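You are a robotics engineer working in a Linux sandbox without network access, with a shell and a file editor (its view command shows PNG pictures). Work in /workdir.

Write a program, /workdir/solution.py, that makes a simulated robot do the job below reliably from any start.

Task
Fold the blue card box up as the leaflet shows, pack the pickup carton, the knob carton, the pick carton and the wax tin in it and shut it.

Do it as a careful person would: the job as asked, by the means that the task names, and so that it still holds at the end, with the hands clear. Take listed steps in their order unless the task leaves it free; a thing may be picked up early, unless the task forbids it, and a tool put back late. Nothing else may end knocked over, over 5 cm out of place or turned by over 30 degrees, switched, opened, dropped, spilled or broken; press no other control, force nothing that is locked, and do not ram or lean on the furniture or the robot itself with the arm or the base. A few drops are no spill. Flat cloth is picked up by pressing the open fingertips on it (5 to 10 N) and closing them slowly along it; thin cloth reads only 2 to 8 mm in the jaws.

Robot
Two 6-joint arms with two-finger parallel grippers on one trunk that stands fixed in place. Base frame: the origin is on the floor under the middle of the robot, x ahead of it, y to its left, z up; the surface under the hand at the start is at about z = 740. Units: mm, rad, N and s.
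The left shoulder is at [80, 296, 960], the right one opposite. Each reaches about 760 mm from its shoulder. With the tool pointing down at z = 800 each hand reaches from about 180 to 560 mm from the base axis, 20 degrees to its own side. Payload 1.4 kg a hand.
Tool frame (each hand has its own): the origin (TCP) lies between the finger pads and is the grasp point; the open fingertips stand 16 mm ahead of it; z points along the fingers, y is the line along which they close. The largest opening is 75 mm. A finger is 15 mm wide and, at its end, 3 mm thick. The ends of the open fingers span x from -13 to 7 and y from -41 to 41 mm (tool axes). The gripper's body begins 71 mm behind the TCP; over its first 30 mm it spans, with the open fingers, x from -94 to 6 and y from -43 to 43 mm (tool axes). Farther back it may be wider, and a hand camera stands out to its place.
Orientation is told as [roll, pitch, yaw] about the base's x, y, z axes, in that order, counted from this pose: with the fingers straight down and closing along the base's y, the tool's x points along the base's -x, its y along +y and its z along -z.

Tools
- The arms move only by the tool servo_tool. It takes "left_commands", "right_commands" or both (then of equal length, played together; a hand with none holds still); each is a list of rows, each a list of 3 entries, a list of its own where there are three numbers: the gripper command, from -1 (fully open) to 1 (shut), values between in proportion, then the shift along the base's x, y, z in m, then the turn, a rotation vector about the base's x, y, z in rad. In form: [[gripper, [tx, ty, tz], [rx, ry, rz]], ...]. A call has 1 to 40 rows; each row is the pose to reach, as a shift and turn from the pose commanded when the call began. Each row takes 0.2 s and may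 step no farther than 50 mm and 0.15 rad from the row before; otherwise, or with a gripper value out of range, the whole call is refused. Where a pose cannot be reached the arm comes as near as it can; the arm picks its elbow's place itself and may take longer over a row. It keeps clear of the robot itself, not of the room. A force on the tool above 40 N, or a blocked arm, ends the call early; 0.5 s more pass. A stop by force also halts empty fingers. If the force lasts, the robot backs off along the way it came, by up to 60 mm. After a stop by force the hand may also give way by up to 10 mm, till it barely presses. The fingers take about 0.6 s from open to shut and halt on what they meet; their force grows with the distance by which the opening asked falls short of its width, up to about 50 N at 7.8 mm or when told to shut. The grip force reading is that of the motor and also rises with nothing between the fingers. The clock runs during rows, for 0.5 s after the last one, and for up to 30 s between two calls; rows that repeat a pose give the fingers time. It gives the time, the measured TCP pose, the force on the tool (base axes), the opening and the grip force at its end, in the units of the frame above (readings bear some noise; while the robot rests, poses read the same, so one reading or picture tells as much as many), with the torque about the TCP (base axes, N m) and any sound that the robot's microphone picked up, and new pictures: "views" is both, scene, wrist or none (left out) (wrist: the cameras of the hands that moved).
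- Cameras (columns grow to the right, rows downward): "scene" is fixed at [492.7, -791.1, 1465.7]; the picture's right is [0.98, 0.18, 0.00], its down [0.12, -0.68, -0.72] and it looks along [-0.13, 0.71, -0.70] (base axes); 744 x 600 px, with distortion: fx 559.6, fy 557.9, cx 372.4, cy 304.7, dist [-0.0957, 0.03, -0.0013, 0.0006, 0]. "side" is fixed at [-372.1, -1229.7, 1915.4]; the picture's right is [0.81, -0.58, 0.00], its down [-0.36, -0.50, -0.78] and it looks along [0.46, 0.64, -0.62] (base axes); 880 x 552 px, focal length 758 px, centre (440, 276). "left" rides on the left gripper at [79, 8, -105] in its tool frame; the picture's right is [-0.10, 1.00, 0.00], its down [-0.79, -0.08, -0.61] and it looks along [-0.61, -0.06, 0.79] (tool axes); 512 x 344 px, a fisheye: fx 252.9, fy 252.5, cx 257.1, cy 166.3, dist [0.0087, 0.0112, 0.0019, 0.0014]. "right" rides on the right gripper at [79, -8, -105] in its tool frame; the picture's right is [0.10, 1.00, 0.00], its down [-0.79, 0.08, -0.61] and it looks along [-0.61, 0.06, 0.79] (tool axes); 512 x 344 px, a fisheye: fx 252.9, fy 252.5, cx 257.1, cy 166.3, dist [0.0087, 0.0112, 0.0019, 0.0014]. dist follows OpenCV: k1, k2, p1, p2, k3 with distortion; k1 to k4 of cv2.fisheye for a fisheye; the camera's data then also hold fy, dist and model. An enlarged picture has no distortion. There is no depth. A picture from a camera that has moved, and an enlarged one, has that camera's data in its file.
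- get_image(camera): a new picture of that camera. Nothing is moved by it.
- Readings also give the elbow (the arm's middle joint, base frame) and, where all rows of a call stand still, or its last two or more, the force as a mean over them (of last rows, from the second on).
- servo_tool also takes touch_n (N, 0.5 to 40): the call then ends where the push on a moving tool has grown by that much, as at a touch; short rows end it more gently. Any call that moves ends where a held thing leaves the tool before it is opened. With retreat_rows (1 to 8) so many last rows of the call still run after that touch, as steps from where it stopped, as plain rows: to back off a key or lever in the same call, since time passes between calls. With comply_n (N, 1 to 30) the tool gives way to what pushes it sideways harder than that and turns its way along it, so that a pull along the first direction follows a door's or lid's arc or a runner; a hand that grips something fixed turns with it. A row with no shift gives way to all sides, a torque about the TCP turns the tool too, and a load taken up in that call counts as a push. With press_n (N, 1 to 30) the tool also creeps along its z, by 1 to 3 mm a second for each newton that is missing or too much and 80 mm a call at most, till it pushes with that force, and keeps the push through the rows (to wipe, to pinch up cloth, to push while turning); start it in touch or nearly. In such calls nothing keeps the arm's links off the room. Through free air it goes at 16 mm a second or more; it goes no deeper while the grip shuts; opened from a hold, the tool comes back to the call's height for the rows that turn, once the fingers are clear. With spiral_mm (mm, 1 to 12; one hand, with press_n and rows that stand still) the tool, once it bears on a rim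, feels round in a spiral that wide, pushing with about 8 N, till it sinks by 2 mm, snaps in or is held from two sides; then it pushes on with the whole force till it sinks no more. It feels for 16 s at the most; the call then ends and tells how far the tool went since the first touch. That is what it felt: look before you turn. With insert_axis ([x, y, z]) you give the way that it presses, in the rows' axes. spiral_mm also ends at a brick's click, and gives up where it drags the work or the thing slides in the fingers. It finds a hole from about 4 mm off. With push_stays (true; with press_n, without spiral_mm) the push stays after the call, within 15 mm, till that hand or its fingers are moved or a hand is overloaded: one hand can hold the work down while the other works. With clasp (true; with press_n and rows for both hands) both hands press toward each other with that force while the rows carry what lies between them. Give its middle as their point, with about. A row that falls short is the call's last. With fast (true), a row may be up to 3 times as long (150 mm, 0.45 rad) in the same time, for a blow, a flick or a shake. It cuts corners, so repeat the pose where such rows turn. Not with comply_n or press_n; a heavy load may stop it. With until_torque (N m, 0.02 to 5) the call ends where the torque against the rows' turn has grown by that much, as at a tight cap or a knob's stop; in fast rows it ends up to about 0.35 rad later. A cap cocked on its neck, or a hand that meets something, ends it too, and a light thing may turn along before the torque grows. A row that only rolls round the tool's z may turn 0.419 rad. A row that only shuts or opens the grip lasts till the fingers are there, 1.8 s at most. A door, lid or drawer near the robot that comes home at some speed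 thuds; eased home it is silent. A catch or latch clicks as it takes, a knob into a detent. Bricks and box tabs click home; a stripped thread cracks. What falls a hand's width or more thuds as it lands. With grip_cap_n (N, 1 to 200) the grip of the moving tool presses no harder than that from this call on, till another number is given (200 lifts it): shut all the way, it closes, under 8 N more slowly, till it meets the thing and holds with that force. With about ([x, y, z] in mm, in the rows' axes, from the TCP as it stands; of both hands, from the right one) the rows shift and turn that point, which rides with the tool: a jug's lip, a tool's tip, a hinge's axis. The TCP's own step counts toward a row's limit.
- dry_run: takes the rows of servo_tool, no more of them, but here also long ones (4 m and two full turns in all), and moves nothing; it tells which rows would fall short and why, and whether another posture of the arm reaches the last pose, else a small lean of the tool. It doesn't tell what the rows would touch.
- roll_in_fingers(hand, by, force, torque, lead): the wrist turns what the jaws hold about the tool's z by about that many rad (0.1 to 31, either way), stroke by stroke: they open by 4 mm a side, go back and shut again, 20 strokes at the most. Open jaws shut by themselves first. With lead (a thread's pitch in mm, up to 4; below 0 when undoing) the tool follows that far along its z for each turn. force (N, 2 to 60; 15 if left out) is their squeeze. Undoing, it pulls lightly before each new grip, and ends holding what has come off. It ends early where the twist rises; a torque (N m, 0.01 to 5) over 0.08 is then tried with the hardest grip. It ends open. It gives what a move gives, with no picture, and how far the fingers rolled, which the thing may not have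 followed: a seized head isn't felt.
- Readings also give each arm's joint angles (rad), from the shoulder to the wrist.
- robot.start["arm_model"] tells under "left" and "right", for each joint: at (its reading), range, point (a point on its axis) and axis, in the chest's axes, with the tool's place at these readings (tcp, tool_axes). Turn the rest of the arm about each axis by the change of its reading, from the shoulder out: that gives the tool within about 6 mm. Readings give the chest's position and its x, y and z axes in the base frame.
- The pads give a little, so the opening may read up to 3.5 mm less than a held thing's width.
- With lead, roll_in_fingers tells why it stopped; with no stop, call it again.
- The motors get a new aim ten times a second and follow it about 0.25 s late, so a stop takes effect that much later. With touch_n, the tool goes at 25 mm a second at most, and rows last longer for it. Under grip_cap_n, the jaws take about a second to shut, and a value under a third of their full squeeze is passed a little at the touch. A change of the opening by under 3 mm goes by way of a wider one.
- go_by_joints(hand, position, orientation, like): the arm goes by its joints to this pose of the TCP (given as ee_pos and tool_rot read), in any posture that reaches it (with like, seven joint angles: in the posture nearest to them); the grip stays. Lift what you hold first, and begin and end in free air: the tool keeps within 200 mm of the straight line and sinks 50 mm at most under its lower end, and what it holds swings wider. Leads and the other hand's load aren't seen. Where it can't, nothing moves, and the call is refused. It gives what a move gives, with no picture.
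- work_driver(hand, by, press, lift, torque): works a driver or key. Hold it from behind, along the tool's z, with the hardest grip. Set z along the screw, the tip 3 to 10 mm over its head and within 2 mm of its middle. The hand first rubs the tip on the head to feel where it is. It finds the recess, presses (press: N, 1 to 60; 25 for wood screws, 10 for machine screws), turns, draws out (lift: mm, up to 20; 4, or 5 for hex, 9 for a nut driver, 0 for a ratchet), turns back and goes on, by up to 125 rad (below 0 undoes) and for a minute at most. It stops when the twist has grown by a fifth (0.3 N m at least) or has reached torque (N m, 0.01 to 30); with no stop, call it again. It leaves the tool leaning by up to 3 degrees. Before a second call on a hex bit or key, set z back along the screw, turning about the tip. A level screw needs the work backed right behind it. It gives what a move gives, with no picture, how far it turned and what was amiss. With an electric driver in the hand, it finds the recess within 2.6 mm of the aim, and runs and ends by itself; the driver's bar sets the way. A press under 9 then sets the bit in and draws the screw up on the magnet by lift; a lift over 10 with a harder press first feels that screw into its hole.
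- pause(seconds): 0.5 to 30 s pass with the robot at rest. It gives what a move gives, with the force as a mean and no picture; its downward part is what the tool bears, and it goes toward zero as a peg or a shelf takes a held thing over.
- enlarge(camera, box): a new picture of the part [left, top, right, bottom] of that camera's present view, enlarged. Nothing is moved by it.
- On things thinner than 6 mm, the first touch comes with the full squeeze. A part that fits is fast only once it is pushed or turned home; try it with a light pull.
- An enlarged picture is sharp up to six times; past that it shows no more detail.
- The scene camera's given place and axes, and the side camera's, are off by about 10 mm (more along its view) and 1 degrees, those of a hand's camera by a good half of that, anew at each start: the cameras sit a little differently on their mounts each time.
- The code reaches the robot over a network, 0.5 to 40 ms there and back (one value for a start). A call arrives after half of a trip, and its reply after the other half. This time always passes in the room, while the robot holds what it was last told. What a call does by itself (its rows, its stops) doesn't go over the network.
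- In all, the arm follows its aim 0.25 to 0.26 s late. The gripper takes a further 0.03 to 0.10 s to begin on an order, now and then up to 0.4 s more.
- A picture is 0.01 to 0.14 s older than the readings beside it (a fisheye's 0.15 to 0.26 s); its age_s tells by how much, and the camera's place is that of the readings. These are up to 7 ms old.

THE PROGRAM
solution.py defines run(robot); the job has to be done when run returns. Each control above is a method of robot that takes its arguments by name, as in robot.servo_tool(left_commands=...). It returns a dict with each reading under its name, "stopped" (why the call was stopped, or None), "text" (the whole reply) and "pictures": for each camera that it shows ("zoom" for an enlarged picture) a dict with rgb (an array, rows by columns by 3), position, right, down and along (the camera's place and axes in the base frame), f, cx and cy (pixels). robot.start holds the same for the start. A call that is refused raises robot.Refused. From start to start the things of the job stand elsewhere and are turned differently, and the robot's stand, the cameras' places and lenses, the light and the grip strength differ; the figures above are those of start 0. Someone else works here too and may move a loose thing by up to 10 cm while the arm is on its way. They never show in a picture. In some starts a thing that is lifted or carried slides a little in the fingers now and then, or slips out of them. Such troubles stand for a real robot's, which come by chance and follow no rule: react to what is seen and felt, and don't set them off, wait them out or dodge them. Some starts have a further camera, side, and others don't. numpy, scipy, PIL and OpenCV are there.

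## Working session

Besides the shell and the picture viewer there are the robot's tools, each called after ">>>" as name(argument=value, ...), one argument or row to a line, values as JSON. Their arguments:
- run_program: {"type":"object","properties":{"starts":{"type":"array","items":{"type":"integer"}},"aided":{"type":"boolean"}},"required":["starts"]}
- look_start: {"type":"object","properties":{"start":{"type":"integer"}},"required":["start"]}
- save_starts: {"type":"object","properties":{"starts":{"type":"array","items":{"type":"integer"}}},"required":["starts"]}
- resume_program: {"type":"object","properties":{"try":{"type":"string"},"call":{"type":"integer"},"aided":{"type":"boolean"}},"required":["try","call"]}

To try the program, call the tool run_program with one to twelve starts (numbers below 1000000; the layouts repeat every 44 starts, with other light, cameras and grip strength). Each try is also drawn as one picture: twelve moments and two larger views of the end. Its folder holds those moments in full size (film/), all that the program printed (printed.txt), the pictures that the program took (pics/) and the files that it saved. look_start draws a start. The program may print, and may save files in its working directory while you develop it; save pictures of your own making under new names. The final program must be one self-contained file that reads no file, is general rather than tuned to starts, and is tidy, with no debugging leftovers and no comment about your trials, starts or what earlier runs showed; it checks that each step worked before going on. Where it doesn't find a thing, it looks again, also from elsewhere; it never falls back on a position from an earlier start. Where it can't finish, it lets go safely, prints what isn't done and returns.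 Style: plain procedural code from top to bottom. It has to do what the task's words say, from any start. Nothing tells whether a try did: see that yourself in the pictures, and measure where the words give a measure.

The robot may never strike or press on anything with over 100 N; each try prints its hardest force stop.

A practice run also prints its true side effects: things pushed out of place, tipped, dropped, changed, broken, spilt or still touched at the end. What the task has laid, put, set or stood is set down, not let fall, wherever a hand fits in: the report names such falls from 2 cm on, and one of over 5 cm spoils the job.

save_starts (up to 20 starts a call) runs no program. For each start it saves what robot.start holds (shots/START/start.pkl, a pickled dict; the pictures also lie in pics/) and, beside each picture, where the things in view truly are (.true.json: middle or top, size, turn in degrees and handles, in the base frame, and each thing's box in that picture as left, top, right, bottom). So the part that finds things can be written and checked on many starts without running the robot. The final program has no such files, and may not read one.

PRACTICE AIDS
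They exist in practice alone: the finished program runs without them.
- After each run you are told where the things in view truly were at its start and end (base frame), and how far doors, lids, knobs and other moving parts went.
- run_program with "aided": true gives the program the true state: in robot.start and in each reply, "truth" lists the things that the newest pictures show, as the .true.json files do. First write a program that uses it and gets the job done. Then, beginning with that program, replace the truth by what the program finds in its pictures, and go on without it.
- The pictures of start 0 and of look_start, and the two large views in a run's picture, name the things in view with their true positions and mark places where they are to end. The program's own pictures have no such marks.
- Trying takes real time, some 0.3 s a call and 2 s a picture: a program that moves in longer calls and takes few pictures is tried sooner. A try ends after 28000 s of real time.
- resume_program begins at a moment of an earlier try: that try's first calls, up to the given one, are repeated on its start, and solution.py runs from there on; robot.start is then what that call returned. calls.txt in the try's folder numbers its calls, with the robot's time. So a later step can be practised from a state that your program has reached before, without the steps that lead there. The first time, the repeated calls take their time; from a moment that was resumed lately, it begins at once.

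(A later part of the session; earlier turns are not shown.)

```bash
cd /workdir/dev; cat src/9_steps.py
```

```text
# ---------------------------------------------------------------- handling the spares

FRONT_STATION = dict(x=375, y=-120, turn=2)  # where both arms reach the front best
LID_STATION = dict(x=368, y=-60, turn=8)  # and the lid
FAIR = 3.0  # a plan with this score will do


def persist(action, *arguments, tries=5):
    """Carries an action out, backing off and beginning it anew after a setback."""
    for attempt in range(tries):
        try:
            if attempt:
                back_off()
            return action(*arguments)
        except Setback as setback:
            reason = setback
    raise Failure(reason)


def item_grasps(name, hand, roll, pitch, square):
    """The grasps of a spare at this lean, with their costs: square across its width, or any that the jaws span."""
    item, grasps = ITEMS[name], []
    round_one = item.length == item.width
    for yaw, short in product(range(0, 360, 10 if round_one or not square else 180), (0,) if square else (0, 0.3 * item.length)):
        corners, pads = item_outline(name, [0, 0, -yaw]), 8 * sin(-pitch) - 2 - short
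        ahead, aside = np.linspace(corners, np.roll(corners, -1, 0), 20).reshape(-1, 2).T
        behind, before = 10 + item.height * np.tan(rad(np.maximum([-pitch, 40 + pitch], 0)))
        aside = aside[(ahead > pads - behind) & (ahead < pads + before)]
        askew, width = 0 if round_one else abs(wrapped(yaw, 90 if item.length < 67 else 180)), np.ptp(aside)
        if width < 67 and askew <= 30:
            cost = askew / 5 + max(0, width - 48) / 3 + short / 8 + abs(roll) / 3 + abs(wrapped(items[name][2] + yaw)) / 200
            grasps.append((cost, dict(hand=hand, yaw=yaw, roll=roll, pitch=pitch, ahead=pads, aside=aside.max() - width / 2,
                                      width=width)))
    return grasps


def open_for(grasp):
    return min(75, grasp['width'] + 26)


def held(grasp):
    """The grasp once the jaws have set the spare straight."""
    return {**grasp, 'yaw': 0, 'aside': 0}


def plan_shift(name, targets, leans, square):
    """How a hand takes a spare and sets it down at one of the targets (x, y and the hand's turn)."""
    clutter, best, ample = distance_to(things(name)), (NO_PLAN, None), 10 if square else 14

    def off_things(_, balls):
        return (np.maximum(on_map(clutter, balls), balls[..., 2] - TABLE - 36) - RADII).min() + 10

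    def rate(place, grasps, gap):
        return plan(box, lambda grasp: [astride_item(place, height, grasp, gap(grasp)) for height in (4, 85)], grasps,
                    off_more=off_things)
    for lean in leans:
        take = rate(items[name], item_grasps(name, *lean, square), open_for)
        for target in targets:
            if min(take.score, ample) <= max(best[0].score + 1, 0):
                break
            put = rate(target, [(0, held(take.grasp))], lambda grasp: min(75, grasp['width'] + 8))
            if put.score > best[0].score + 1:
                best = (take._replace(score=min(take.score, put.score), balls=np.vstack([take.balls, put.balls])), target)
        if best[0].score > ample - 1:
            break
    return best


def refind_item(hand, name):
    """Looks at a spare from right above it, or else from elsewhere. Gives its place, turned as it was believed to be."""
    believed, item, above = items[name], ITEMS[name], goal(hand)
    rating, place = find_item(look(hand)[0], name)
    if rating < 0.6:
        sight(name)
        place = items[name]
    place[2] = believed[2] + wrapped(place[2] - believed[2], 180) * (item.length != item.width)
    items[name] = place
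    if norm(place[:2] - believed[:2]) > 30 or abs(place[2] - believed[2]) > 20:
        raise Setback(f'the {name} has been moved')
    if rating < 0.6:
        travel(hand, above)
    return place


def pick_up(name, grasp):
    hand, gap = grasp['hand'], open_for(grasp)
    travel(hand, astride_item(items[name], 70, grasp, gap))
    place = refind_item(hand, name)
    move(hand, astride_item(place, 36, grasp, gap))
    settle(hand)
    move(hand, astride_item(place, 4, grasp, gap), step=10)
    grip(hand, 0, 5)
    if not ITEMS[name].width - 6 < opening(hand) < grasp['width'] + 4:
        grip(hand, 75)
        move(hand, astride_item(place, 70, grasp, 75))
        raise Setback(f'the fingers did not close on the {name}')
    link['laden'] = hand
    move(hand, astride_item(place, 85, grasp, 0), step=15)


def put_down(grasp, target, base):
    """Sets the carried spare down at target(), on something this high. Tells whether it got there."""
    hand = grasp['hand']

    def at(height, gap=0):
        return astride_item(target(), base + height, held(grasp), gap)
    for way in (lambda: travel(hand, at(82)), lambda: look(hand), lambda: move(hand, at(40), step=20)):
        if carrying(hand):
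            way()
    if not carrying(hand):
        return False
    settle(hand)
    move(hand, at(1.5), step=8)
    gap = min(75, opening(hand) + 9)
    grip(hand, gap)
    move(hand, at(30, gap), step=15)
    move(hand, at(82, gap), at(82, 75))
    return True


def shift_item(name, plan, target, base=0.0):
    """Takes a spare to target() and checks where it has come to lie."""
    stand_aside(plan)
    pick_up(name, plan.grasp)
    arrived = persist(put_down, plan.grasp, target, base, tries=3)
    link['laden'] = None
    if arrived:
        items[name] = target()
        rating, place = find_item(look(plan.hand)[0], name, base)
        if rating > 0.5:
            items[name] = place
            return
    sight(name)


def free_spots(name, states):
    """Spots within the left hand's easy reach, clear of all things and of the box in these states."""
    space = distance_to(things(name) | footprint([box, *states])) - np.hypot(*ITEMS[name][:2]) / 2
    reach = norm(MAP - [60, 300], axis=-1)
    rating = np.minimum(space, 32) - 0.03 * norm(MAP - items[name][:2], axis=-1) - 0.15 * np.maximum(170 - MAP[..., 1], 0)
    rating[(space < 3) | (reach > 485) | (MAP[..., 0] < max(room['near'] + 45, 285))] = -np.inf
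    spots = []
    while len(spots) < 12 and np.isfinite(rating.max()):
        spots.append(MAP[np.unravel_index(rating.argmax(), rating.shape)])
        rating[norm(MAP - spots[-1], axis=-1) < 30] = -np.inf
    return spots


def plan_aside(name, states):
    targets = [np.r_[spot, turn] for spot in free_spots(name, states) for turn in (-75, -45, -105, -15, 15, 45, 75)]
    return plan_shift(name, targets, product(SIDE, (0, 16, -16), (0, -12, 12, -24, 24, -34, 32, -42, -48, -52)), False)


def put_aside(name, states=()):
    """Moves a spare to a free spot within easy reach."""
    best, target = plan_aside(name, states)
    if best.score < 0:
        raise Failure(f'the {name} is out of reach')
    shift_item(name, best, lambda: target)


def in_box(name):
    local = (np.c_[item_outline(name, items[name]), np.full(len(item_outline(name, items[name])), TABLE)]
             - frame(box)[1]) @ frame(box)[0]
    return (np.abs(local[:, :2]) < [104, 84]).all()


def pack(name):
    """Brings a spare within reach, if need be, and sets it down in its place in the box."""
    u, v, turn = ITEMS[name].slot

    def slot(flip):
        return np.r_[over_floor(box, u, v, 0)[:2], box['turn'] + turn + flip]
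    for attempt in range(6):
        inspect()
        if in_box(name) and norm(items[name][:2] - slot(0)[:2]) < 16:
            del items[name]
            return
        best, target = plan_shift(name, [slot(0), slot(180)], product(['left'], [0], (0, -12, -21, 12)), True)
        if best.score > (0 if attempt else FAIR):
            flip = target[2] - slot(0)[2]
            shift_item(name, best, lambda: slot(flip), 2 * HALF_CARD)
        elif in_box(name):
            break
        else:
            put_aside(name)
    if not in_box(name):
        raise Failure(f'the {name} does not get into the box')
    del items[name]


# ---------------------------------------------------------------- placing the box

def displacement(a, b):
    return norm(outline(a, 'lid')[:2] - outline(b, 'lid')[:2], axis=1).mean() / 2 + \
        norm(outline(a, 'floor') - outline(b, 'floor'), axis=1).mean() / 2


def in_the_way(space):
    return [name for name, place in items.items() if on_map(space, item_outline(name, place)).min() < 20]


def choose_place(planner, station):
    """The cost and the state of the handiest place for the box at which the planner succeeds."""
    best = (planner(box).score, 0, dict(box))
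    if best[0] > 2 * FAIR:
        return best[1:]
    home = {**box, **station}
    turns = np.arange(-30, 41, 10) + station['turn'] if standing_walls(box) else [box['turn']]
    places = [{**box, 'x': x, 'y': y, 'turn': turn} for x in station['x'] + np.arange(-30, 166, 15)
              for y in station['y'] + np.arange(-100, 76, 25) for turn in turns if x > room['near'] + 60]
    clutter, rated = room['clutter'] & (distance_to(footprint([box])) > 14), []
    for place in places:
        cost = displacement(place, box) / 200 + displacement(place, home) / 100
        if displacement(place, box) > 10:
            space = distance_to(footprint(states_between(box, place, 3)))
            touched = np.count_nonzero(space[clutter] < 10)
            rated.append((cost + 0.6 * len(in_the_way(space)) + 2 * (touched > 0) + touched / 4, place))
    for count, (cost, place) in enumerate(sorted(rated, key=lambda option: option[0])[:900]):
        score = planner(place).score
        if score > best[0] and score > -4:
            best = max(best, (min(score, plan_move(box, place).score + 4), cost, place), key=lambda option: option[0])
        if best[0] > 9 or best[0] > FAIR + 2 and cost > best[1] + 0.7 or best[0] > 1 and count > 120:
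            break
    return (best[1] if best[0] > 0 else 99), best[2]


def move_box(place):
    best = plan_move(box, place)
    hand, grasp = best.hand, best.grasp
    stand_aside(best)
    if 'wall' in grasp:
        def at(state, height, gap):
            return pinch_wall(state, grasp['wall'], grasp, height, gap)
        approach(hand, lambda: at(box, 85, 36))
        move(hand, at(box, 25, 36), step=15)
        settle(hand, 1.5)
        grip(hand, 0, 6)
        states = states_between(box, {**box, **{key: place[key] for key in LID_STATION}}, 5)
        expect(15, {key: place[key] for key in LID_STATION})
        move(hand, *(at(state, 24, 0)._replace(load=np.r_[-UP, 0, 0, 0]) for state in states), step=14)
        settle(hand, 1.5)
        grip(hand, 36)
        move(hand, at(box, 95, 36))
    else:
        approach(hand, lambda: drag_way(drag_point(box), drag_point(place), grasp)[0])
        way = drag_way(drag_point(box), drag_point(place), grasp)
        expect(25, {key: place[key] for key in LID_STATION})
        move(hand, way[1])
        settle(hand, 2)
        move(hand, *way[2:5], step=4)
        move(hand, way[5], step=8)
        move(hand, *way[6:8], step=6)
        move(hand, way[8])
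    look(hand)
    inspect()


def make_room(planner, station):
    """Gives the planner's plan, first moving the box and the spares near it if need be."""
    for attempt in range(5):
        inspect()
        place = choose_place(planner, station)[1]
        states = states_between(box, place, 4)
        stays = displacement(place, box) < 1
        for _ in range(8):
            blocking = in_the_way(distance_to(footprint(states)))
            if blocking:
                persist(put_aside, blocking[0], states)
        if not stays:
            move_box(place)
        best = planner(box)
        if best.score > (-4 if stays or attempt else 0):
            return best
    raise Failure('the arms cannot get at the box')


# ---------------------------------------------------------------- folding

# The last closing steps of a lift: by how much the hand leans in, and which finger bears it.
PINCH = [(0, 0), (0, 0), (0, 0), (0, -0.3), (0.4, -0.6), (0.9, -0.8), (1.4, -1), (2, -1)]


def lift(name, hand, grasp):
    """Raises a flat panel a little: one finger on its hinge, the other against its edge, they roll inward."""
    width = PANELS[name].width
    steps = PINCH[max(0, int((width - 5 + 3.4 * len(PINCH) - 75) / 3.4 + 1)):]
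    gap, out, lean, level = width - 5 + 3.4 * len(steps), width + 10, -2.6, 0.0

    def outer_at(up, down=0.0, bearing=0):
        return across_hinge(box, name, grasp, out, up + level, lean, gap, 1, (0, -down), bearing)

    def inner_at(out, up, lean, gap, force=(0, 0)):
        return across_hinge(box, name, grasp, out, up + level, lean, gap, -1, force)

    def true_lean():
        along = true_pose(hand).R[:, 2] @ hinge(box, name)[1]
        return deg(np.arctan2(along[1], -along[2]))
    approach(hand, lambda: outer_at(45))
    move(hand, outer_at(6))
    settle(hand)
    move(hand, outer_at(-5), outer_at(-1.5, 11), step=4)
    level += true_pose(hand).p[2] - goal(hand).p[2] - 1
    move(hand, outer_at(-1.5, 16), step=4)
    level += true_pose(hand).p[2] - goal(hand).p[2]
    both_down = true_lean() + deg(3 / gap)
    expect_slide(3)
    expect(8, {name: box[name] + 5})
    for count, (rise, bearing) in enumerate(steps + steps[-1:]):
        if count == len(steps) and now[hand + '_finger_force'] > 6.5:
            break
        gap, out = gap - (3.4 if count < len(steps) else 3.1), max(out - 2.2, width)
        if rise:
            lean += np.clip(both_down - deg(3 / gap) + rise - true_lean(), -0.5, 1.2)
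        move(hand, outer_at(-1.5, 16, bearing))
    pivot, top = width - opening(hand) - 3, LIFT_ROLL + 3 * (name in ('inner', 'flap'))
    way = []
    for angle in np.linspace(lean, top, 12):
        down = bearable(angle, 20)
        way.append(inner_at(pivot + 3 * cos(angle), 1.5 + 3 * sin(angle), angle, gap,
                            (-np.clip(10.3 - down * sin(angle), 0, 3), -down)))
    move(hand, *way, step=4)
    wait(2)
    expect(8, {name: 17 if now[hand + '_finger_force'] > 4 else 5})
    gap = min(75, width + 16)
    move(hand, inner_at(pivot, 1.5, top, gap, (0, -6)), inner_at(pivot - 2, 9, top, gap), step=8)
    move(hand, inner_at(pivot - 5, 55, top, gap))
    look(hand)


def plan_crease(state, name, over):
    """The plan for a lift, rated also by how well the panel can then be folded there."""
    best = plan_lift(state, name)
    if over and best.score > 0:
        return best._replace(score=min(best.score, plan_fold({**state, name: 17}, name, over).score + 2))
    return best


def crease(name, over, station, least=9):
    """Lifts a flat panel until a finger can get under its edge."""
    def once(tilt, least):
        inspect(name)
        if box[name] >= least:
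            return
        best = make_room(lambda state: plan_crease(state, name, over), station)
        stand_aside(best)
        lift(name, best.hand, {**best.grasp, 'pitch': best.grasp['pitch'] * tilt})
        inspect(name)
    for tilt in (1, -1, 0, 2, 1, -1, 0):
        persist(once, tilt, least, tries=4)
    if box[name] < 7:
        raise Failure(f'the {name} does not come off the table')
< truncated lines 354-366 >
...):
        aim = min(angle + 14, over + 2)
        move(hand, on_face(box, name, grasp, aim, 0.8, added, (aim - angle) / 2), step=8)
        before, angle = angle, max(reached(), 80)
        if angle > over - 3 or added > 14:
            return
        if angle - before < 0.4 * (aim - before):
            added += 1.7 if 'side' in name and angle > 125 else 0.8


def bend(name, over, station):
    """One hand holds the box down while the other bends a panel to `over` degrees."""
    best = make_room(lambda state: plan_fold(state, name, over), station)
    hand, holder, ear = best.hand, OTHER[best.hand], 'ear' in name
    (u, v), R = best.hold
    hold_down(holder, u, v, R, 14 if ear else 18)
    approach(hand, lambda: fold_way(box, name, best.grasp, over)[0][0])
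    before, swing, _, after = fold_way(box, name, best.grasp, over)
    if not ear:
        brace(holder, goal(holder).load[:3] + 2.5 * hinge(box, name)[1][:, 1])
    move(hand, *before)
    settle(hand, 1.5)
    expect(15, {name: 0.62 * (over - 9)})
    if ear:
        expect(5, {PANELS[name].parent: box[PANELS[name].parent]})
        move(hand, *swing, step=12)
        settle(hand, 0, 3)
    else:
        expect(15, {other: -20 for other in carried_by([name]) if 'ear' in other})  # the card under them bends the ears outward
        move(hand, *swing, step=7)
        overbend(hand, name, best.grasp, over)
    wait(3.5)
    move(hand, *after, step=15)
    let_go(holder)
    look(hand)
    inspect(name)


def fold(name, least, over, most, station):
    """Folds a panel until it stays at `least` degrees, overbending it to between `over` and `most` degrees."""
    before = -99
    for _ in range(6):
        persist(inspect, name)
        missed, before = box[name] < before + 3, box[name]
        if before >= least:
            return
        if 'ear' not in name:
            crease(name, over, station, 18 if missed else 9)
        persist(bend, name, over, station)
        if box[name] > least - 6 and over == most:
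            return
        if box[name] > 0.75 * least:
            over = min(most, over + max(5, (least + 4 - box[name]) / 0.62))
    if box[name] < least - 8:
        raise Failure(f'the {name} stays at {box[name]:.0f} degrees')


def fold_sides():
    def cost(name):
        return choose_place(lambda state: plan_crease(state, name, 157), FRONT_STATION)[0]
    for name in sorted(('side-', 'side+'), key=cost):
        fold(name, 86, 157, 164, FRONT_STATION)


def plan_front(state):
    """Rates a place for all the work at the front."""
    best = plan_roll({**state, 'inner': 15, 'front ear+': 85, 'front ear-': 85})
    for name in ('front ear+', 'front ear-'):
        if best.score > 0 and state[name] < 60:
            best = best._replace(score=min(best.score, plan_fold(state, name, 145).score))
    return best


def fold_front_ears():
    persist(make_room, plan_front, FRONT_STATION)
    crease('inner', None, FRONT_STATION)
    for mark in '+-':
        fold('front ear' + mark, 78, 145, 158, FRONT_STATION)


def seat(mark):
    """Sets a side wall upright, so that its ear is low enough for the front wall's top to pass."""
    best = plan_seat(box, mark)
    if best.score > 0:
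        stand_aside(best)
        approach(best.hand, lambda: seat_way(box, mark, best.grasp)[0])
        way = seat_way(box, mark, best.grasp)
        move(best.hand, way[1])
        settle(best.hand, 1.5, 1)
        expect(3, {'side' + mark: 88})
        move(best.hand, *way[2:4], way[3], step=4)
        move(best.hand, *way[4:], step=15)


def roll_front():
    """Raises the front wall and turns the inner wall down over the ears. Tells whether its tabs caught."""
    inspect('front', 'inner')
    if box['front'] < 10:
        crease('inner', None, FRONT_STATION, 7)
    best = make_room(plan_front, FRONT_STATION)
    if box['front'] < 10:
        for mark in '+-':
            seat(mark)
    (u, v), R = best.hold
    grasp = best.grasp
    hold_down('right', u, v, R, 14)
    approach('left', lambda: shifted(roll_way(box, grasp)[0], 10 * frame(box)[0][:, 1] + 40 * UP))
    way, ahead = roll_way(box, grasp), frame(box)[0][:, 1]
    move('left', shifted(way[0], 10 * ahead))
    settle('left', 2, 1)
    expect(20, {'front': 70, 'inner': 60})
    expect(2, {'top': 55})
    move('left', *way[:7], step=10)
    brace('right', 3 * ahead - 18 * UP)
    for pose in way[7:]:
        move('left', pose, step=10)
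    move('left', astride_front(box, grasp, 26, 32, 9), step=5)
    for down in (12, 16, 20):
        move('left', astride_front(box, grasp, 18, 32, down), step=4)
        if true_pose('left').p[2] < goal('left').p[2] + 6:
            break
    let_go('right')
    move('right', shifted(goal('right'), 60 * UP - 90 * ahead))
    caught = squeeze_front(grasp) or squeeze_front(grasp)
    grip('left', 75, 4)
    move('left', shifted(goal('left'), 75 * UP))
    return caught


def squeeze_front(grasp):
    """Squeezes the doubled wall and strokes it downward. Tells whether the inner wall then stays."""
    move('left', *(astride_front(box, grasp, 17, gap, down) for gap, down in ((26, 8), (21, 5), (14, 2))), step=3)
    grip('left', 0, 5)
    grip('left', 7.5)
    move('left', astride_front(box, grasp, 10, 7.5, 18), astride_front(box, grasp, 4, 7.5, 24), step=3)
    grip('left', 11)
    grip('left', 0, 4)
    for gap in (7, 12):
        grip('left', gap)
        wait(0.5)
    move('left', astride_front(box, grasp, 4, 12), step=3)
    return now['left_finger_force'] < 2.5 and opening('left') < 13.5


def press_front(u):
    """Presses on the doubled front wall, so that its tabs go into their slots."""
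    def at(height, down=0.0):
        return fingertip(over_floor(box, u, 77, height), leaning(box, 0, -3), 0, -down * UP)
    approach('left', lambda: at(95))
    move('left', at(63))
    settle('left')
    move('left', at(52), step=4)
    for down in (15, 27):
        move('left', at(54, down), step=4)
    move('left', at(56), step=8)
    move('left', at(95))


def lock_front():
    link['clicks'] = 0
    for _ in range(4):
        if persist(roll_front):
            expect(2, {'front': 90, 'top': 80, 'inner': 100, 'front ear+': 90, 'front ear-': 90, 'side+': 90, 'side-': 90})
            for u in (0, 45, -45):
                if u == 0 or link['clicks'] < 2:
                    persist(press_front, u)
            if link['clicks']:
                locked.extend(('front', 'top', 'inner', 'front ear+', 'front ear-', 'side+', 'side-'))
                expect(1, dict.fromkeys(locked, 90))
                return
    raise Failure('the tabs do not hold')


def fold_back_ears():
    for mark in '+-':
        fold('back ear' + mark, 83, 150, 162, LID_STATION)


def fold_lid_edges():
    for mark in '+-':
        fold('wing' + mark, 89, 164, 170, LID_STATION)
    fold('flap', 52, 103, 115, LID_STATION)


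# ---------------------------------------------------------------- packing and shutting

def plan_lid(state):
    """Rates a place for the work with the lid, for which the arms have little room."""
    off = [abs(state['x'] - LID_STATION['x']), abs(state['y'] - LID_STATION['y']) - 28,
           2.5 * abs(state['turn'] - LID_STATION['turn'])]
    return NO_PLAN._replace(score=16 - max(off))


def swing_back():
    """Swings the back wall up by the flap, far enough for it to stay off the table."""
    make_room(plan_lid, LID_STATION)
    hold_down('left', 0, 10, leaning(box, 0, 0, 28), 15)

    def raised_to(angle):
        return {**box, 'back': angle, 'lid': angle / 12, 'flap': box['flap'] + 8 - angle / 4}
    approach('right', lambda: pinch_flap(raised_to(box['back'] + 3), 30, 75))
    angles = np.linspace(box['back'] + 3, 58, 11)
    move('right', pinch_flap(raised_to(angles[0]), 30), step=15)
    settle('right', 1.5)
    grip('right', 0, 5)
    up = [pinch_flap(raised_to(angle), 0, force=1.2) for angle in angles[1:]]
    down = [{**box, 'back': angle, 'lid': 1} for angle in (48, 40, 32, 24)]
    expect(8, {'back': 18})
    expect(4, {'lid': 1, 'flap': box['flap']})
    move('right', *up, step=12)
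    move('right', *(pinch_flap(state, 0) for state in down), step=12)
    grip('right', 30)
    move('right', pinch_flap(down[-1], 30, 75))
    let_go('left')
    look('right')
    inspect('back')


def raise_back():
    for _ in range(3):
        persist(swing_back)
        if box['back'] > 11:
            return
    raise Failure('the back wall does not stay up')


def pack_all():
    for name in ITEMS:
        persist(pack, name, tries=7)


def lower_lid():
    """The right hand brings the lid over from behind, while the left holds the box by its contents."""
    def push(states):
        move('right', *(behind_lid(state, 1.3 if state['back'] <= 75 else 1.6) for state in states), step=12)
    holding = box['back'] + box['lid'] < 112
    if holding:
        make_room(plan_lid, LID_STATION)
        hold_down('left', -4, 10, leaning(box, 0, 0, 40), 11, 29)
    else:
        park('left')
    approach('right', lambda: shifted(behind_lid(box, 0, 35), 90 * UP - 20 * frame(box)[0][:, 1]))
    ahead = frame(box)[0][:, 1]
    move('right', behind_lid(box, 0, 35), behind_lid(box, 0, 10))
    settle('right', 2, 1)
    corners = np.maximum([(0, 0), (75, 12), (90, 40), (90, 66)], (box['back'], box['lid']))
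    states = [{**box, 'back': back, 'lid': lid}
              for a, b in zip(corners, corners[1:]) for back, lid in np.linspace(a, b, 10)[1:]]
    expect(15, {'back': 50, 'lid': 45})
    if holding:
        free = np.argmin([off_panels(balls_of('left'), [state], LID_FOLDS) > 2 for state in states[1:]] + [False])
        push(states[:free + 1])
        states, way = states[free:], goal('left')
        move('left', shifted(way, 2 * UP), step=8)
        move('left', shifted(way, 75 * ahead + 52 * UP), shifted(way, 200 * ahead + 70 * UP))
        arms['left']['hold'] = None
    push(states)
    settle('right', 1.5)
    expect(4, {'back': 89, 'lid': states[-1]['lid']})
    expect_slide(4)


def facing_box():
    """A pose of the left hand that shows the box's front and is clear of the lid wherever it swings."""
    return fingertip(over_floor(box, -55, 170, 125), leaning(box, 0, 0, 42), 75)


def take_lid_over():
    """The left hand goes astride the lid's ridge, and the right one behind the box as a stop."""
    travel('left', facing_box(), False)
    look('left')
    ahead, state = frame(box)[0][:, 1], {**box, 'back': 90, 'lid': box['back'] + box['lid'] - 90, 'flap': box['flap'] + 2}
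    expect(15, {'back': 60, 'lid': 55})
    first = astride_ridge(state, lean=42, gap=75, above=5)
    move('left', shifted(first, 60 * ahead + 35 * UP), shifted(first, 15 * ahead + 30 * UP), first)
    settle('left', 1.5)
    move('left', astride_ridge(state, 1.2, lean=42, gap=75), step=5)
    way = behind_lid(state, 0, 3)
    move('right', way, shifted(way, 5 * UP - 60 * ahead), step=12)
    move('right', fingertip(over_floor(box, 0, -120, 130), leaning(box, 0, 0, -25)), behind_box(box, 70), behind_box(box, 8))
    settle('right', 1.5, 1)
    move('right', behind_box(box, -3), behind_box(box, -1, 12), step=4)
    move('right', behind_box(box, -1, 12, 2))
    arms['right']['hold'] = (10, -88)
    astride = astride_ridge(state, 1.2, clear=7)
    leans = np.linspace(42, deg(np.arcsin(-astride.R[:, 2] @ ahead)), 6)[1:]
    move('left', *(astride_ridge(state, 1.2, lean=lean, gap=75) for lean in leans), astride, step=12)
    return state


def tuck_flap(state):
    """The left hand bends the flap between its fingers, lowers it behind the front wall and presses the lid home."""
    def squeezing(flap, lid):
        return astride_ridge({**state, 'flap': flap, 'lid': lid}, 1.2, 0.07 * (flap - state['flap']))

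    def pressing(lid, force, lean=8, gap=58, above=0):
        return astride_ridge({**state, 'lid': lid}, force, lean=lean, gap=gap, above=above)
    bias = steer('left', [squeezing(flap, 65) for flap in np.linspace(state['flap'], 85, 4)[1:]], np.zeros(3))
    for flap in (110, 116, 121):
        for lid in (63, 63, 68):
            bias = steer('left', [squeezing(flap, lid)], bias)
        if steer('left', [squeezing(flap, 73), squeezing(flap - 4, 77.5)], bias)[2] > bias[2] - 5:
            break
    else:
        raise Setback('the flap lands on the front wall')
    gap = goal('left').gap
    steer('left', [pressing(78, 2, 35, gap), pressing(80, 2, 20, gap + 4), pressing(82, 2)], bias / 2)
    move('left', pressing(86, 3), pressing(90, 4), pressing(91, 8), step=5)
    wait(3)
    move('left', pressing(90, 0), pressing(90, 0, above=12), step=4)
    move('left', pressing(90, 0, above=70))
    let_go('right')
    move('right', shifted(goal('right'), 70 * UP - 90 * frame(box)[0][:, 1]))
    expect(2, {'flap': 88})


def press_lid():
    """Presses a lid home whose flap is in."""
    hold_down('left', 0, 55, leaning(box, 0, 0, 10), 10, 56)
    wait(5)
    let_go('left')
    move('left', shifted(goal('left'), 50 * UP))


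def is_shut():
    return box['back'] > 82 and box['back'] + box['lid'] > 174


def shut_once():
    inspect('back', 'lid')
    if is_shut():
        return
    if box['back'] + box['lid'] > 164 and box['flap'] > 76:
        press_lid()
    else:
        inspect('flap')
        lower_lid()
        tuck_flap(take_lid_over())
    expect(15, {'back': 90, 'lid': 90})
    move('left', facing_box())
    park('right')
    look('left')
    inspect('back', 'lid')


def shut():
    for _ in range(5):
        persist(shut_once)
        if is_shut():
            return
    raise Failure('the lid does not stay shut')


def withdraw():
    """Sets down what is still carried and takes both hands out of the way."""
    for hand in filter(carrying, SIDE):
        pose = true_pose(hand)
        move(hand, shifted(pose._replace(gap=0), (TABLE + 22 - pose.p[2]) * UP), step=8)
        grip(hand, 75)
        back_off()
    for hand in SIDE:
        park(hand)


STEPS = [('finding the things', lambda: persist(survey)), ('the side walls', fold_sides), ('the front ears', fold_front_ears),
         ('the front wall', lock_front), ('the back ears', fold_back_ears), ('the wings and the flap', fold_lid_edges),
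         ('the back wall', raise_back), ('packing', pack_all), ('shutting', shut)]


def begin(robot):
    link.update(robot=robot, clicks=0, laden=None, lots=np.random.default_rng(0))
    now.update(robot.start)
    for hand in SIDE:
        arms[hand] = dict(goal=measured(hand), aim=measured(hand), lead=np.zeros(6), offset=np.zeros(6), hold=None)
    start_belief(robot.start)


def run(robot):
    begin(robot)
    for index, (_, step) in enumerate(STEPS):
        try:
            caution.update(DARING)
            step()
        except Failure as reason:
            print(f'Stopped: {reason}. Not done:', ', '.join(name for name, _ in STEPS[index:]))
            break
    try:
        persist(withdraw, tries=3)
    except Failure as reason:
        print(f'The hands could not be parked: {reason}')
```

```bash
cd /workdir/dev; for s in 3 18 6 17; do echo "== $s"; cat ../runs/097_start$s/log.txt | cut -c1-230 | tail -60; done
```

```text
== 3
   0     0 == 0 finding the things cpu 0
  14    20 look#1r ok 141/141 412(-7) -148(-7) 8(+0)
  14    20 look#2r ok 196/196 414(-5) -148(-7) 8(-0)
  14    20 look#3l ok 155/159 417(-2) -147(-6) 7(-1)
  14    20 look#4r ok 175/176 412(-7) -151(-10) 7(-1)
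  14    20 look#5l ok 89/89 411(-8) -150(-9) 7(-1)
  14    20 look#6l ok 88/94 412(-7) -149(-8) 7(-1)
  16    26 look#7l ok 128/128 412(-7) -149(-8) 7(-1)
  18    33 look#8l ok 98/100 412(-7) -148(-7) 7(-1)
  20    40 look#9l ok 156/157 412(-7) -148(-7) 7(-1)
  23    48 look#10r ok 128/132 411(-8) -149(-8) 7(-1)
  25    51 look#11r ok 144/145 412(-7) -148(-7) 7(-1)
  27    59 look#12r ok 159/160 412(-7) -148(-7) 7(-1)
  27    59 room 280.0 700.0 pickup[711. 105.  44.] knob c[551.  88.  30.] pick c[444. 136. 104.] wax ti[544. 185.  35.]
  27    59 == 1 far cpu 9
  27    59 put_aside pickup carton
  27    59   plan_aside -> P(5 {hand: left, yaw: 340, roll: -16, pitch: -52, ahead: np.float64(-20.29591397114622), aside: np.float64(-8.11847813894087), width: np.float64(55.03455603097487)} None) [544. 288. -15.] 1s
  27    59  pick_up pickup carton {hand: left, yaw: 340, roll: -16, pitch: -52, ahead: np.float64(-20.29591397114622), aside: np.float64(-8.11847813894087), width: np.float64(55.03455603097487)}
  29    68   look#13l ok 0/0 412(-7) -148(-7) 7(-1)
  29    68   item pickup carton 0.00 None [705. 116. 753.  42.]
  29    68   sight pickup carton
  31    72    look#14l ok 77/77 412(-7) -148(-7) 7(-1)
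  31    72    item pickup carton 0.86 [712. 104.  37.] [705. 116. 753.  42.]
  39    83   !! Setback the fingers did not close on the pickup carton
  39    83 back_off
  45    89 put_aside pickup carton
  45    89   plan_aside -> P(4 {hand: left, yaw: 350, roll: -16, pitch: -52, ahead: np.float64(-20.29591397114622), aside: np.float64(-4.121859375146613), width: np.float64(51.29658845695664)} None) [544. 288. -15.] 1s
  45    89  pick_up pickup carton {hand: left, yaw: 350, roll: -16, pitch: -52, ahead: np.float64(-20.29591397114622), aside: np.float64(-4.121859375146613), width: np.float64(51.29658845695664)}
  47    91   look#15l ok 0/0 412(-7) -148(-7) 7(-1)
  47    91   item pickup carton 0.00 None [730.  92. 753.  34.]
  47    91   sight pickup carton
  49    94    look#16l ok 79/79 414(-5) -147(-6) 7(-1)
  49    94    item pickup carton 0.84 [739.  82.  28.] [730.  92. 753.  34.]
  49    94   !! Setback the pickup carton has been moved
  49    94 back_off
  53    99 put_aside pickup carton
  53    99   plan_aside -> P(-99 None None) None 1s
  53    99  !! Failure the pickup carton is out of reach
== 18
   0     0 == 0 finding the things cpu 0
  14    21 look#1r ok 163/165 385(+0) -194(-6) -23(-3)
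  14    21 look#2r ok 153/159 379(-6) -193(-5) -20(-0)
  14    21 look#3l ok 133/135 379(-6) -191(-3) -20(-0)
  14    21 look#4r ok 117/118 379(-6) -191(-3) -20(-0)
  14    21 look#5l ok 76/76 379(-6) -191(-3) -20(-0)
  14    21 look#6l ok 80/80 379(-6) -191(-3) -20(-0)
  16    27 look#7l ok 155/157 380(-5) -191(-3) -20(-0)
  18    31 look#8l ok 93/96 379(-6) -190(-2) -20(-0)
  20    35 look#9l ok 137/138 379(-6) -190(-2) -20(-0)
  23    45 look#10r ok 180/183 379(-6) -190(-2) -20(-0)
  25    53 look#11r ok 106/109 380(-5) -190(-2) -20(-0)
  27    57 look#12r ok 134/136 381(-4) -190(-2) -20(-0)
  27    57 room 232.0 644.0 pickup[690. 140. 120.] knob c[509. 188.  -7.] pick c[272.  28.  38.] wax ti[385. 172.  15.]
  27    57 == 1 far cpu 9
  27    57 put_aside pickup carton
  27    57   plan_aside -> P(11 {hand: left, yaw: 180, roll: 16, pitch: -42, ahead: np.float64(-21.246955149129132), aside: np.float64(0.0), width: np.float64(46.0)} None) [296. 228. -75.] 1s
  27    57  pick_up pickup carton {hand: left, yaw: 180, roll: 16, pitch: -42, ahead: np.float64(-21.246955149129132), aside: np.float64(0.0), width: np.float64(46.0)}
  29    66   look#13l ok 24/26 381(-4) -190(-2) -20(-0)
  29    66   item pickup carton 0.50 [693. 114. 111.] [696. 125. 753. 107.]
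  29    66   sight pickup carton
  31    70    look#14l ok 44/45 381(-4) -190(-2) -20(-0)
  31    70    item pickup carton 0.93 [696. 122. 104.] [696. 125. 753. 107.]
  32    74   !! Setback out of reach
  32    74 back_off
  37    79 put_aside pickup carton
  37    79   plan_aside -> P(3 {hand: left, yaw: 210, roll: 16, pitch: -42, ahead: np.float64(-21.246955149129132), aside: np.float64(10.789473684210527), width: np.float64(59.25822120566313)} None) [296. 228. -75.] 1s
  37    79  pick_up pickup carton {hand: left, yaw: 210, roll: 16, pitch: -42, ahead: np.float64(-21.246955149129132), aside: np.float64(10.789473684210527), width: np.float64(59.25822120566313)}
  39    81   look#15l ok 22/22 383(-2) -190(-2) -20(-0)
  39    81   item pickup carton 0.68 [697. 113. 111.] [696. 125. 753. 107.]
  46    90   !! Setback the fingers did not close on the pickup carton
  46    90 back_off
  51    95 put_aside pickup carton
  51    95   plan_aside -> P(6 {hand: left, yaw: 210, roll: 0, pitch: -48, ahead: np.float64(-20.654841396180842), aside: np.float64(10.789473684210527), width: np.float64(59.25822120566313)} None) [296. 228. -75.] 1s
  51    95  pick_up pickup carton {hand: left, yaw: 210, roll: 0, pitch: -48, ahead: np.float64(-20.654841396180842), aside: np.float64(10.789473684210527), width: np.float64(59.25822120566313)}
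  53    98   look#16l ok 17/17 384(-1) -191(-3) -20(-0)
  53    98   item pickup carton 0.60 [671. 166. 134.] [709. 126. 753.  99.]
  53    98   !! Setback the pickup carton has been moved
  53    98 back_off
  59   104 put_aside pickup carton
  59   104   plan_aside -> P(14 {hand: left, yaw: 180, roll: 0, pitch: -48, ahead: np.float64(3.945158603819154), aside: np.float64(0.0), width: np.float64(46.0)} None) [296. 228. -75.] 0s
  59   104  pick_up pickup carton {hand: left, yaw: 180, roll: 0, pitch: -48, ahead: np.float64(3.945158603819154), aside: np.float64(0.0), width: np.float64(46.0)}
  61   105   look#17l ok 10/12 384(-1) -190(-2) -21(-1)
  61   105   item pickup carton 0.00 None [709. 126. 753.  99.]
  61   105   sight pickup carton
  63   110    look#18l ok 48/48 383(-2) -188(+0) -20(-0)
  63   110    item pickup carton 0.94 [714. 124.  97.] [709. 126. 753.  99.]
  63   110   !! Setback the pickup carton has been moved
  63   110 back_off
  67   114 put_aside pickup carton
  67   114   plan_aside -> P(1 {hand: left, yaw: 210, roll: 16, pitch: -48, ahead: np.float64(-20.654841396180842), aside: np.float64(10.789473684210527), width: np.float64(59.25822120566313)} None) [296. 228. -75.] 1s
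  67   114  pick_up pickup carton {hand: left, yaw: 210, roll: 16, pitch: -48, ahead: np.float64(-20.654841396180842), aside: np.float64(10.789473684210527), width: np.float64(59.25822120566313)}
  69   119   look#19l ok 20/20 384(-1) -188(+0) -21(-1)
  69   119   item pickup carton 0.57 [707. 125. 110.] [709. 126. 753.  99.]
  69   119   sight pickup carton
  71   122    look#20l ok 57/57 385(-0) -189(-1) -20(-0)
  71   122    item pickup carton 0.91 [716. 126. 101.] [709. 126. 753.  99.]
  79   134   !! Setback the fingers did not close on the pickup carton
== 6
   0     0 == 0 finding the things cpu 0
  14    21 look#1r ok 202/203 436(-5) -184(-11) -20(-5)
  14    21 look#2r ok 149/152 434(-7) -176(-3) -15(-0)
  14    21 look#3l ok 192/199 439(-2) -182(-9) -17(-2)
  14    21 look#4r ok 170/171 435(-6) -185(-12) -16(-1)
  14    21 look#5l ok 80/81 435(-6) -184(-11) -16(-1)
  14    21 look#6l ok 76/76 435(-6) -184(-11) -17(-2)
  16    26 look#7l ok 138/140 436(-5) -184(-11) -17(-2)
  18    32 look#8l ok 80/80 435(-6) -184(-11) -17(-2)
  20    39 look#9l ok 128/131 436(-5) -184(-11) -17(-2)
  23    49 look#10r ok 176/177 434(-7) -185(-12) -17(-2)
  25    55 look#11r ok 91/92 435(-6) -185(-12) -17(-2)
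  27    61 look#12r ok 126/129 435(-6) -185(-12) -17(-2)
  27    61 room 280.0 704.0 pickup[652. 108.  53.] knob c[383. 178. 132.] pick c[471.  81. 124.] wax ti[557. 192.   3.]
  27    61 == 1 far cpu 9
  27    61 put_aside pickup carton
  27    61   plan_aside -> P(11 {hand: left, yaw: 350, roll: -16, pitch: -52, ahead: np.float64(4.304086028853776), aside: np.float64(-2.24828693189815), width: np.float64(55.04373334345355)} None) [348. 288. -75.] 1s
  27    61  pick_up pickup carton {hand: left, yaw: 350, roll: -16, pitch: -52, ahead: np.float64(4.304086028853776), aside: np.float64(-2.24828693189815), width: np.float64(55.04373334345355)}
  29    70   look#13l ok 0/0 435(-6) -185(-12) -17(-2)
  29    70   item pickup carton 0.00 None [ 636.  118.  753. -121.]
  29    70   sight pickup carton
  31    74    look#14l ok 67/67 435(-6) -185(-12) -17(-2)
  31    74    item pickup carton 0.90 [641. 102.  60.] [ 636.  118.  753. -121.]
  37    84  put_down {hand: left, yaw: 350, roll: -16, pitch: -52, ahead: np.float64(4.304086028853776), aside: np.float64(-2.24828693189815), width: np.float64(55.04373334345355)} . 0
  39    92   look#15l ok 6/11 435(-6) -185(-12) -17(-2)
  47   101  look#16l ok 50/53 435(-6) -185(-12) -17(-2)
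  47   101  item pickup carton 0.00 None [340. 300. 753. 109.]
  47   101  sight pickup carton
  49   105   look#17l ok 69/71 435(-6) -184(-11) -17(-2)
  49   105   item pickup carton 0.92 [350. 292. 108.] [340. 300. 753. 109.]
  49   105 after pickup carton [350. 292. 108.] [340. 300. 753. 109.]
== 17
   0     0 == 0 finding the things cpu 0
  14    21 look#1r ok 167/170 523(+10) -150(-8) -12(+1)
  14    21 look#2r ok 183/183 527(+14) -151(-9) -13(-0)
  14    21 look#3l ok 184/185 518(+5) -134(+8) -11(+2)
  14    21 look#4r ok 139/140 519(+6) -134(+8) -11(+2)
  14    21 look#5l ok 112/115 520(+7) -134(+8) -12(+1)
  14    21 look#6l ok 89/91 520(+7) -134(+8) -12(+1)
  16    27 look#7l ok 109/111 520(+7) -133(+9) -12(+1)
  18    34 look#8l ok 101/104 520(+7) -131(+11) -12(+1)
  20    36 look#9l ok 152/154 520(+7) -131(+11) -12(+1)
  23    46 look#10r ok 123/127 521(+8) -130(+12) -12(+1)
  26    56 look#11r ok 85/85 521(+8) -131(+11) -12(+1)
  28    61 look#12r ok 79/81 521(+8) -130(+12) -12(+1)
  28    61 room 296.0 732.0 pickup[639. 119.  98.] knob c[529. 248.  47.] pick c[341.  66. 146.] wax ti[423. 178.  28.]
  28    61 == 1 far cpu 9
  28    61 put_aside pickup carton
  28    61   plan_aside -> P(14 {hand: left, yaw: 180, roll: 16, pitch: -42, ahead: np.float64(-21.246955149129132), aside: np.float64(0.0), width: np.float64(46.0)} None) [364. 264. -75.] 0s
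  28    61  pick_up pickup carton {hand: left, yaw: 180, roll: 16, pitch: -42, ahead: np.float64(-21.246955149129132), aside: np.float64(0.0), width: np.float64(46.0)}
  30    69   look#13l ok 44/56 521(+8) -130(+12) -12(+1)
  30    69   item pickup carton 0.83 [633. 112. 100.] [632. 100. 753. -79.]
  36    76  put_down {hand: left, yaw: 180, roll: 16, pitch: -42, ahead: np.float64(-21.246955149129132), aside: np.float64(0.0), width: np.float64(46.0)} . 0
  38    80   look#14l ok 15/15 521(+8) -130(+12) -12(+1)
  46    88  look#15l ok 75/78 521(+8) -130(+12) -12(+1)
  46    88  item pickup carton 0.95 [365. 262. 105.] [367. 254. 753. -76.]
  46    88 after pickup carton [365. 262. 105.] [367. 254. 753. -76.]
```

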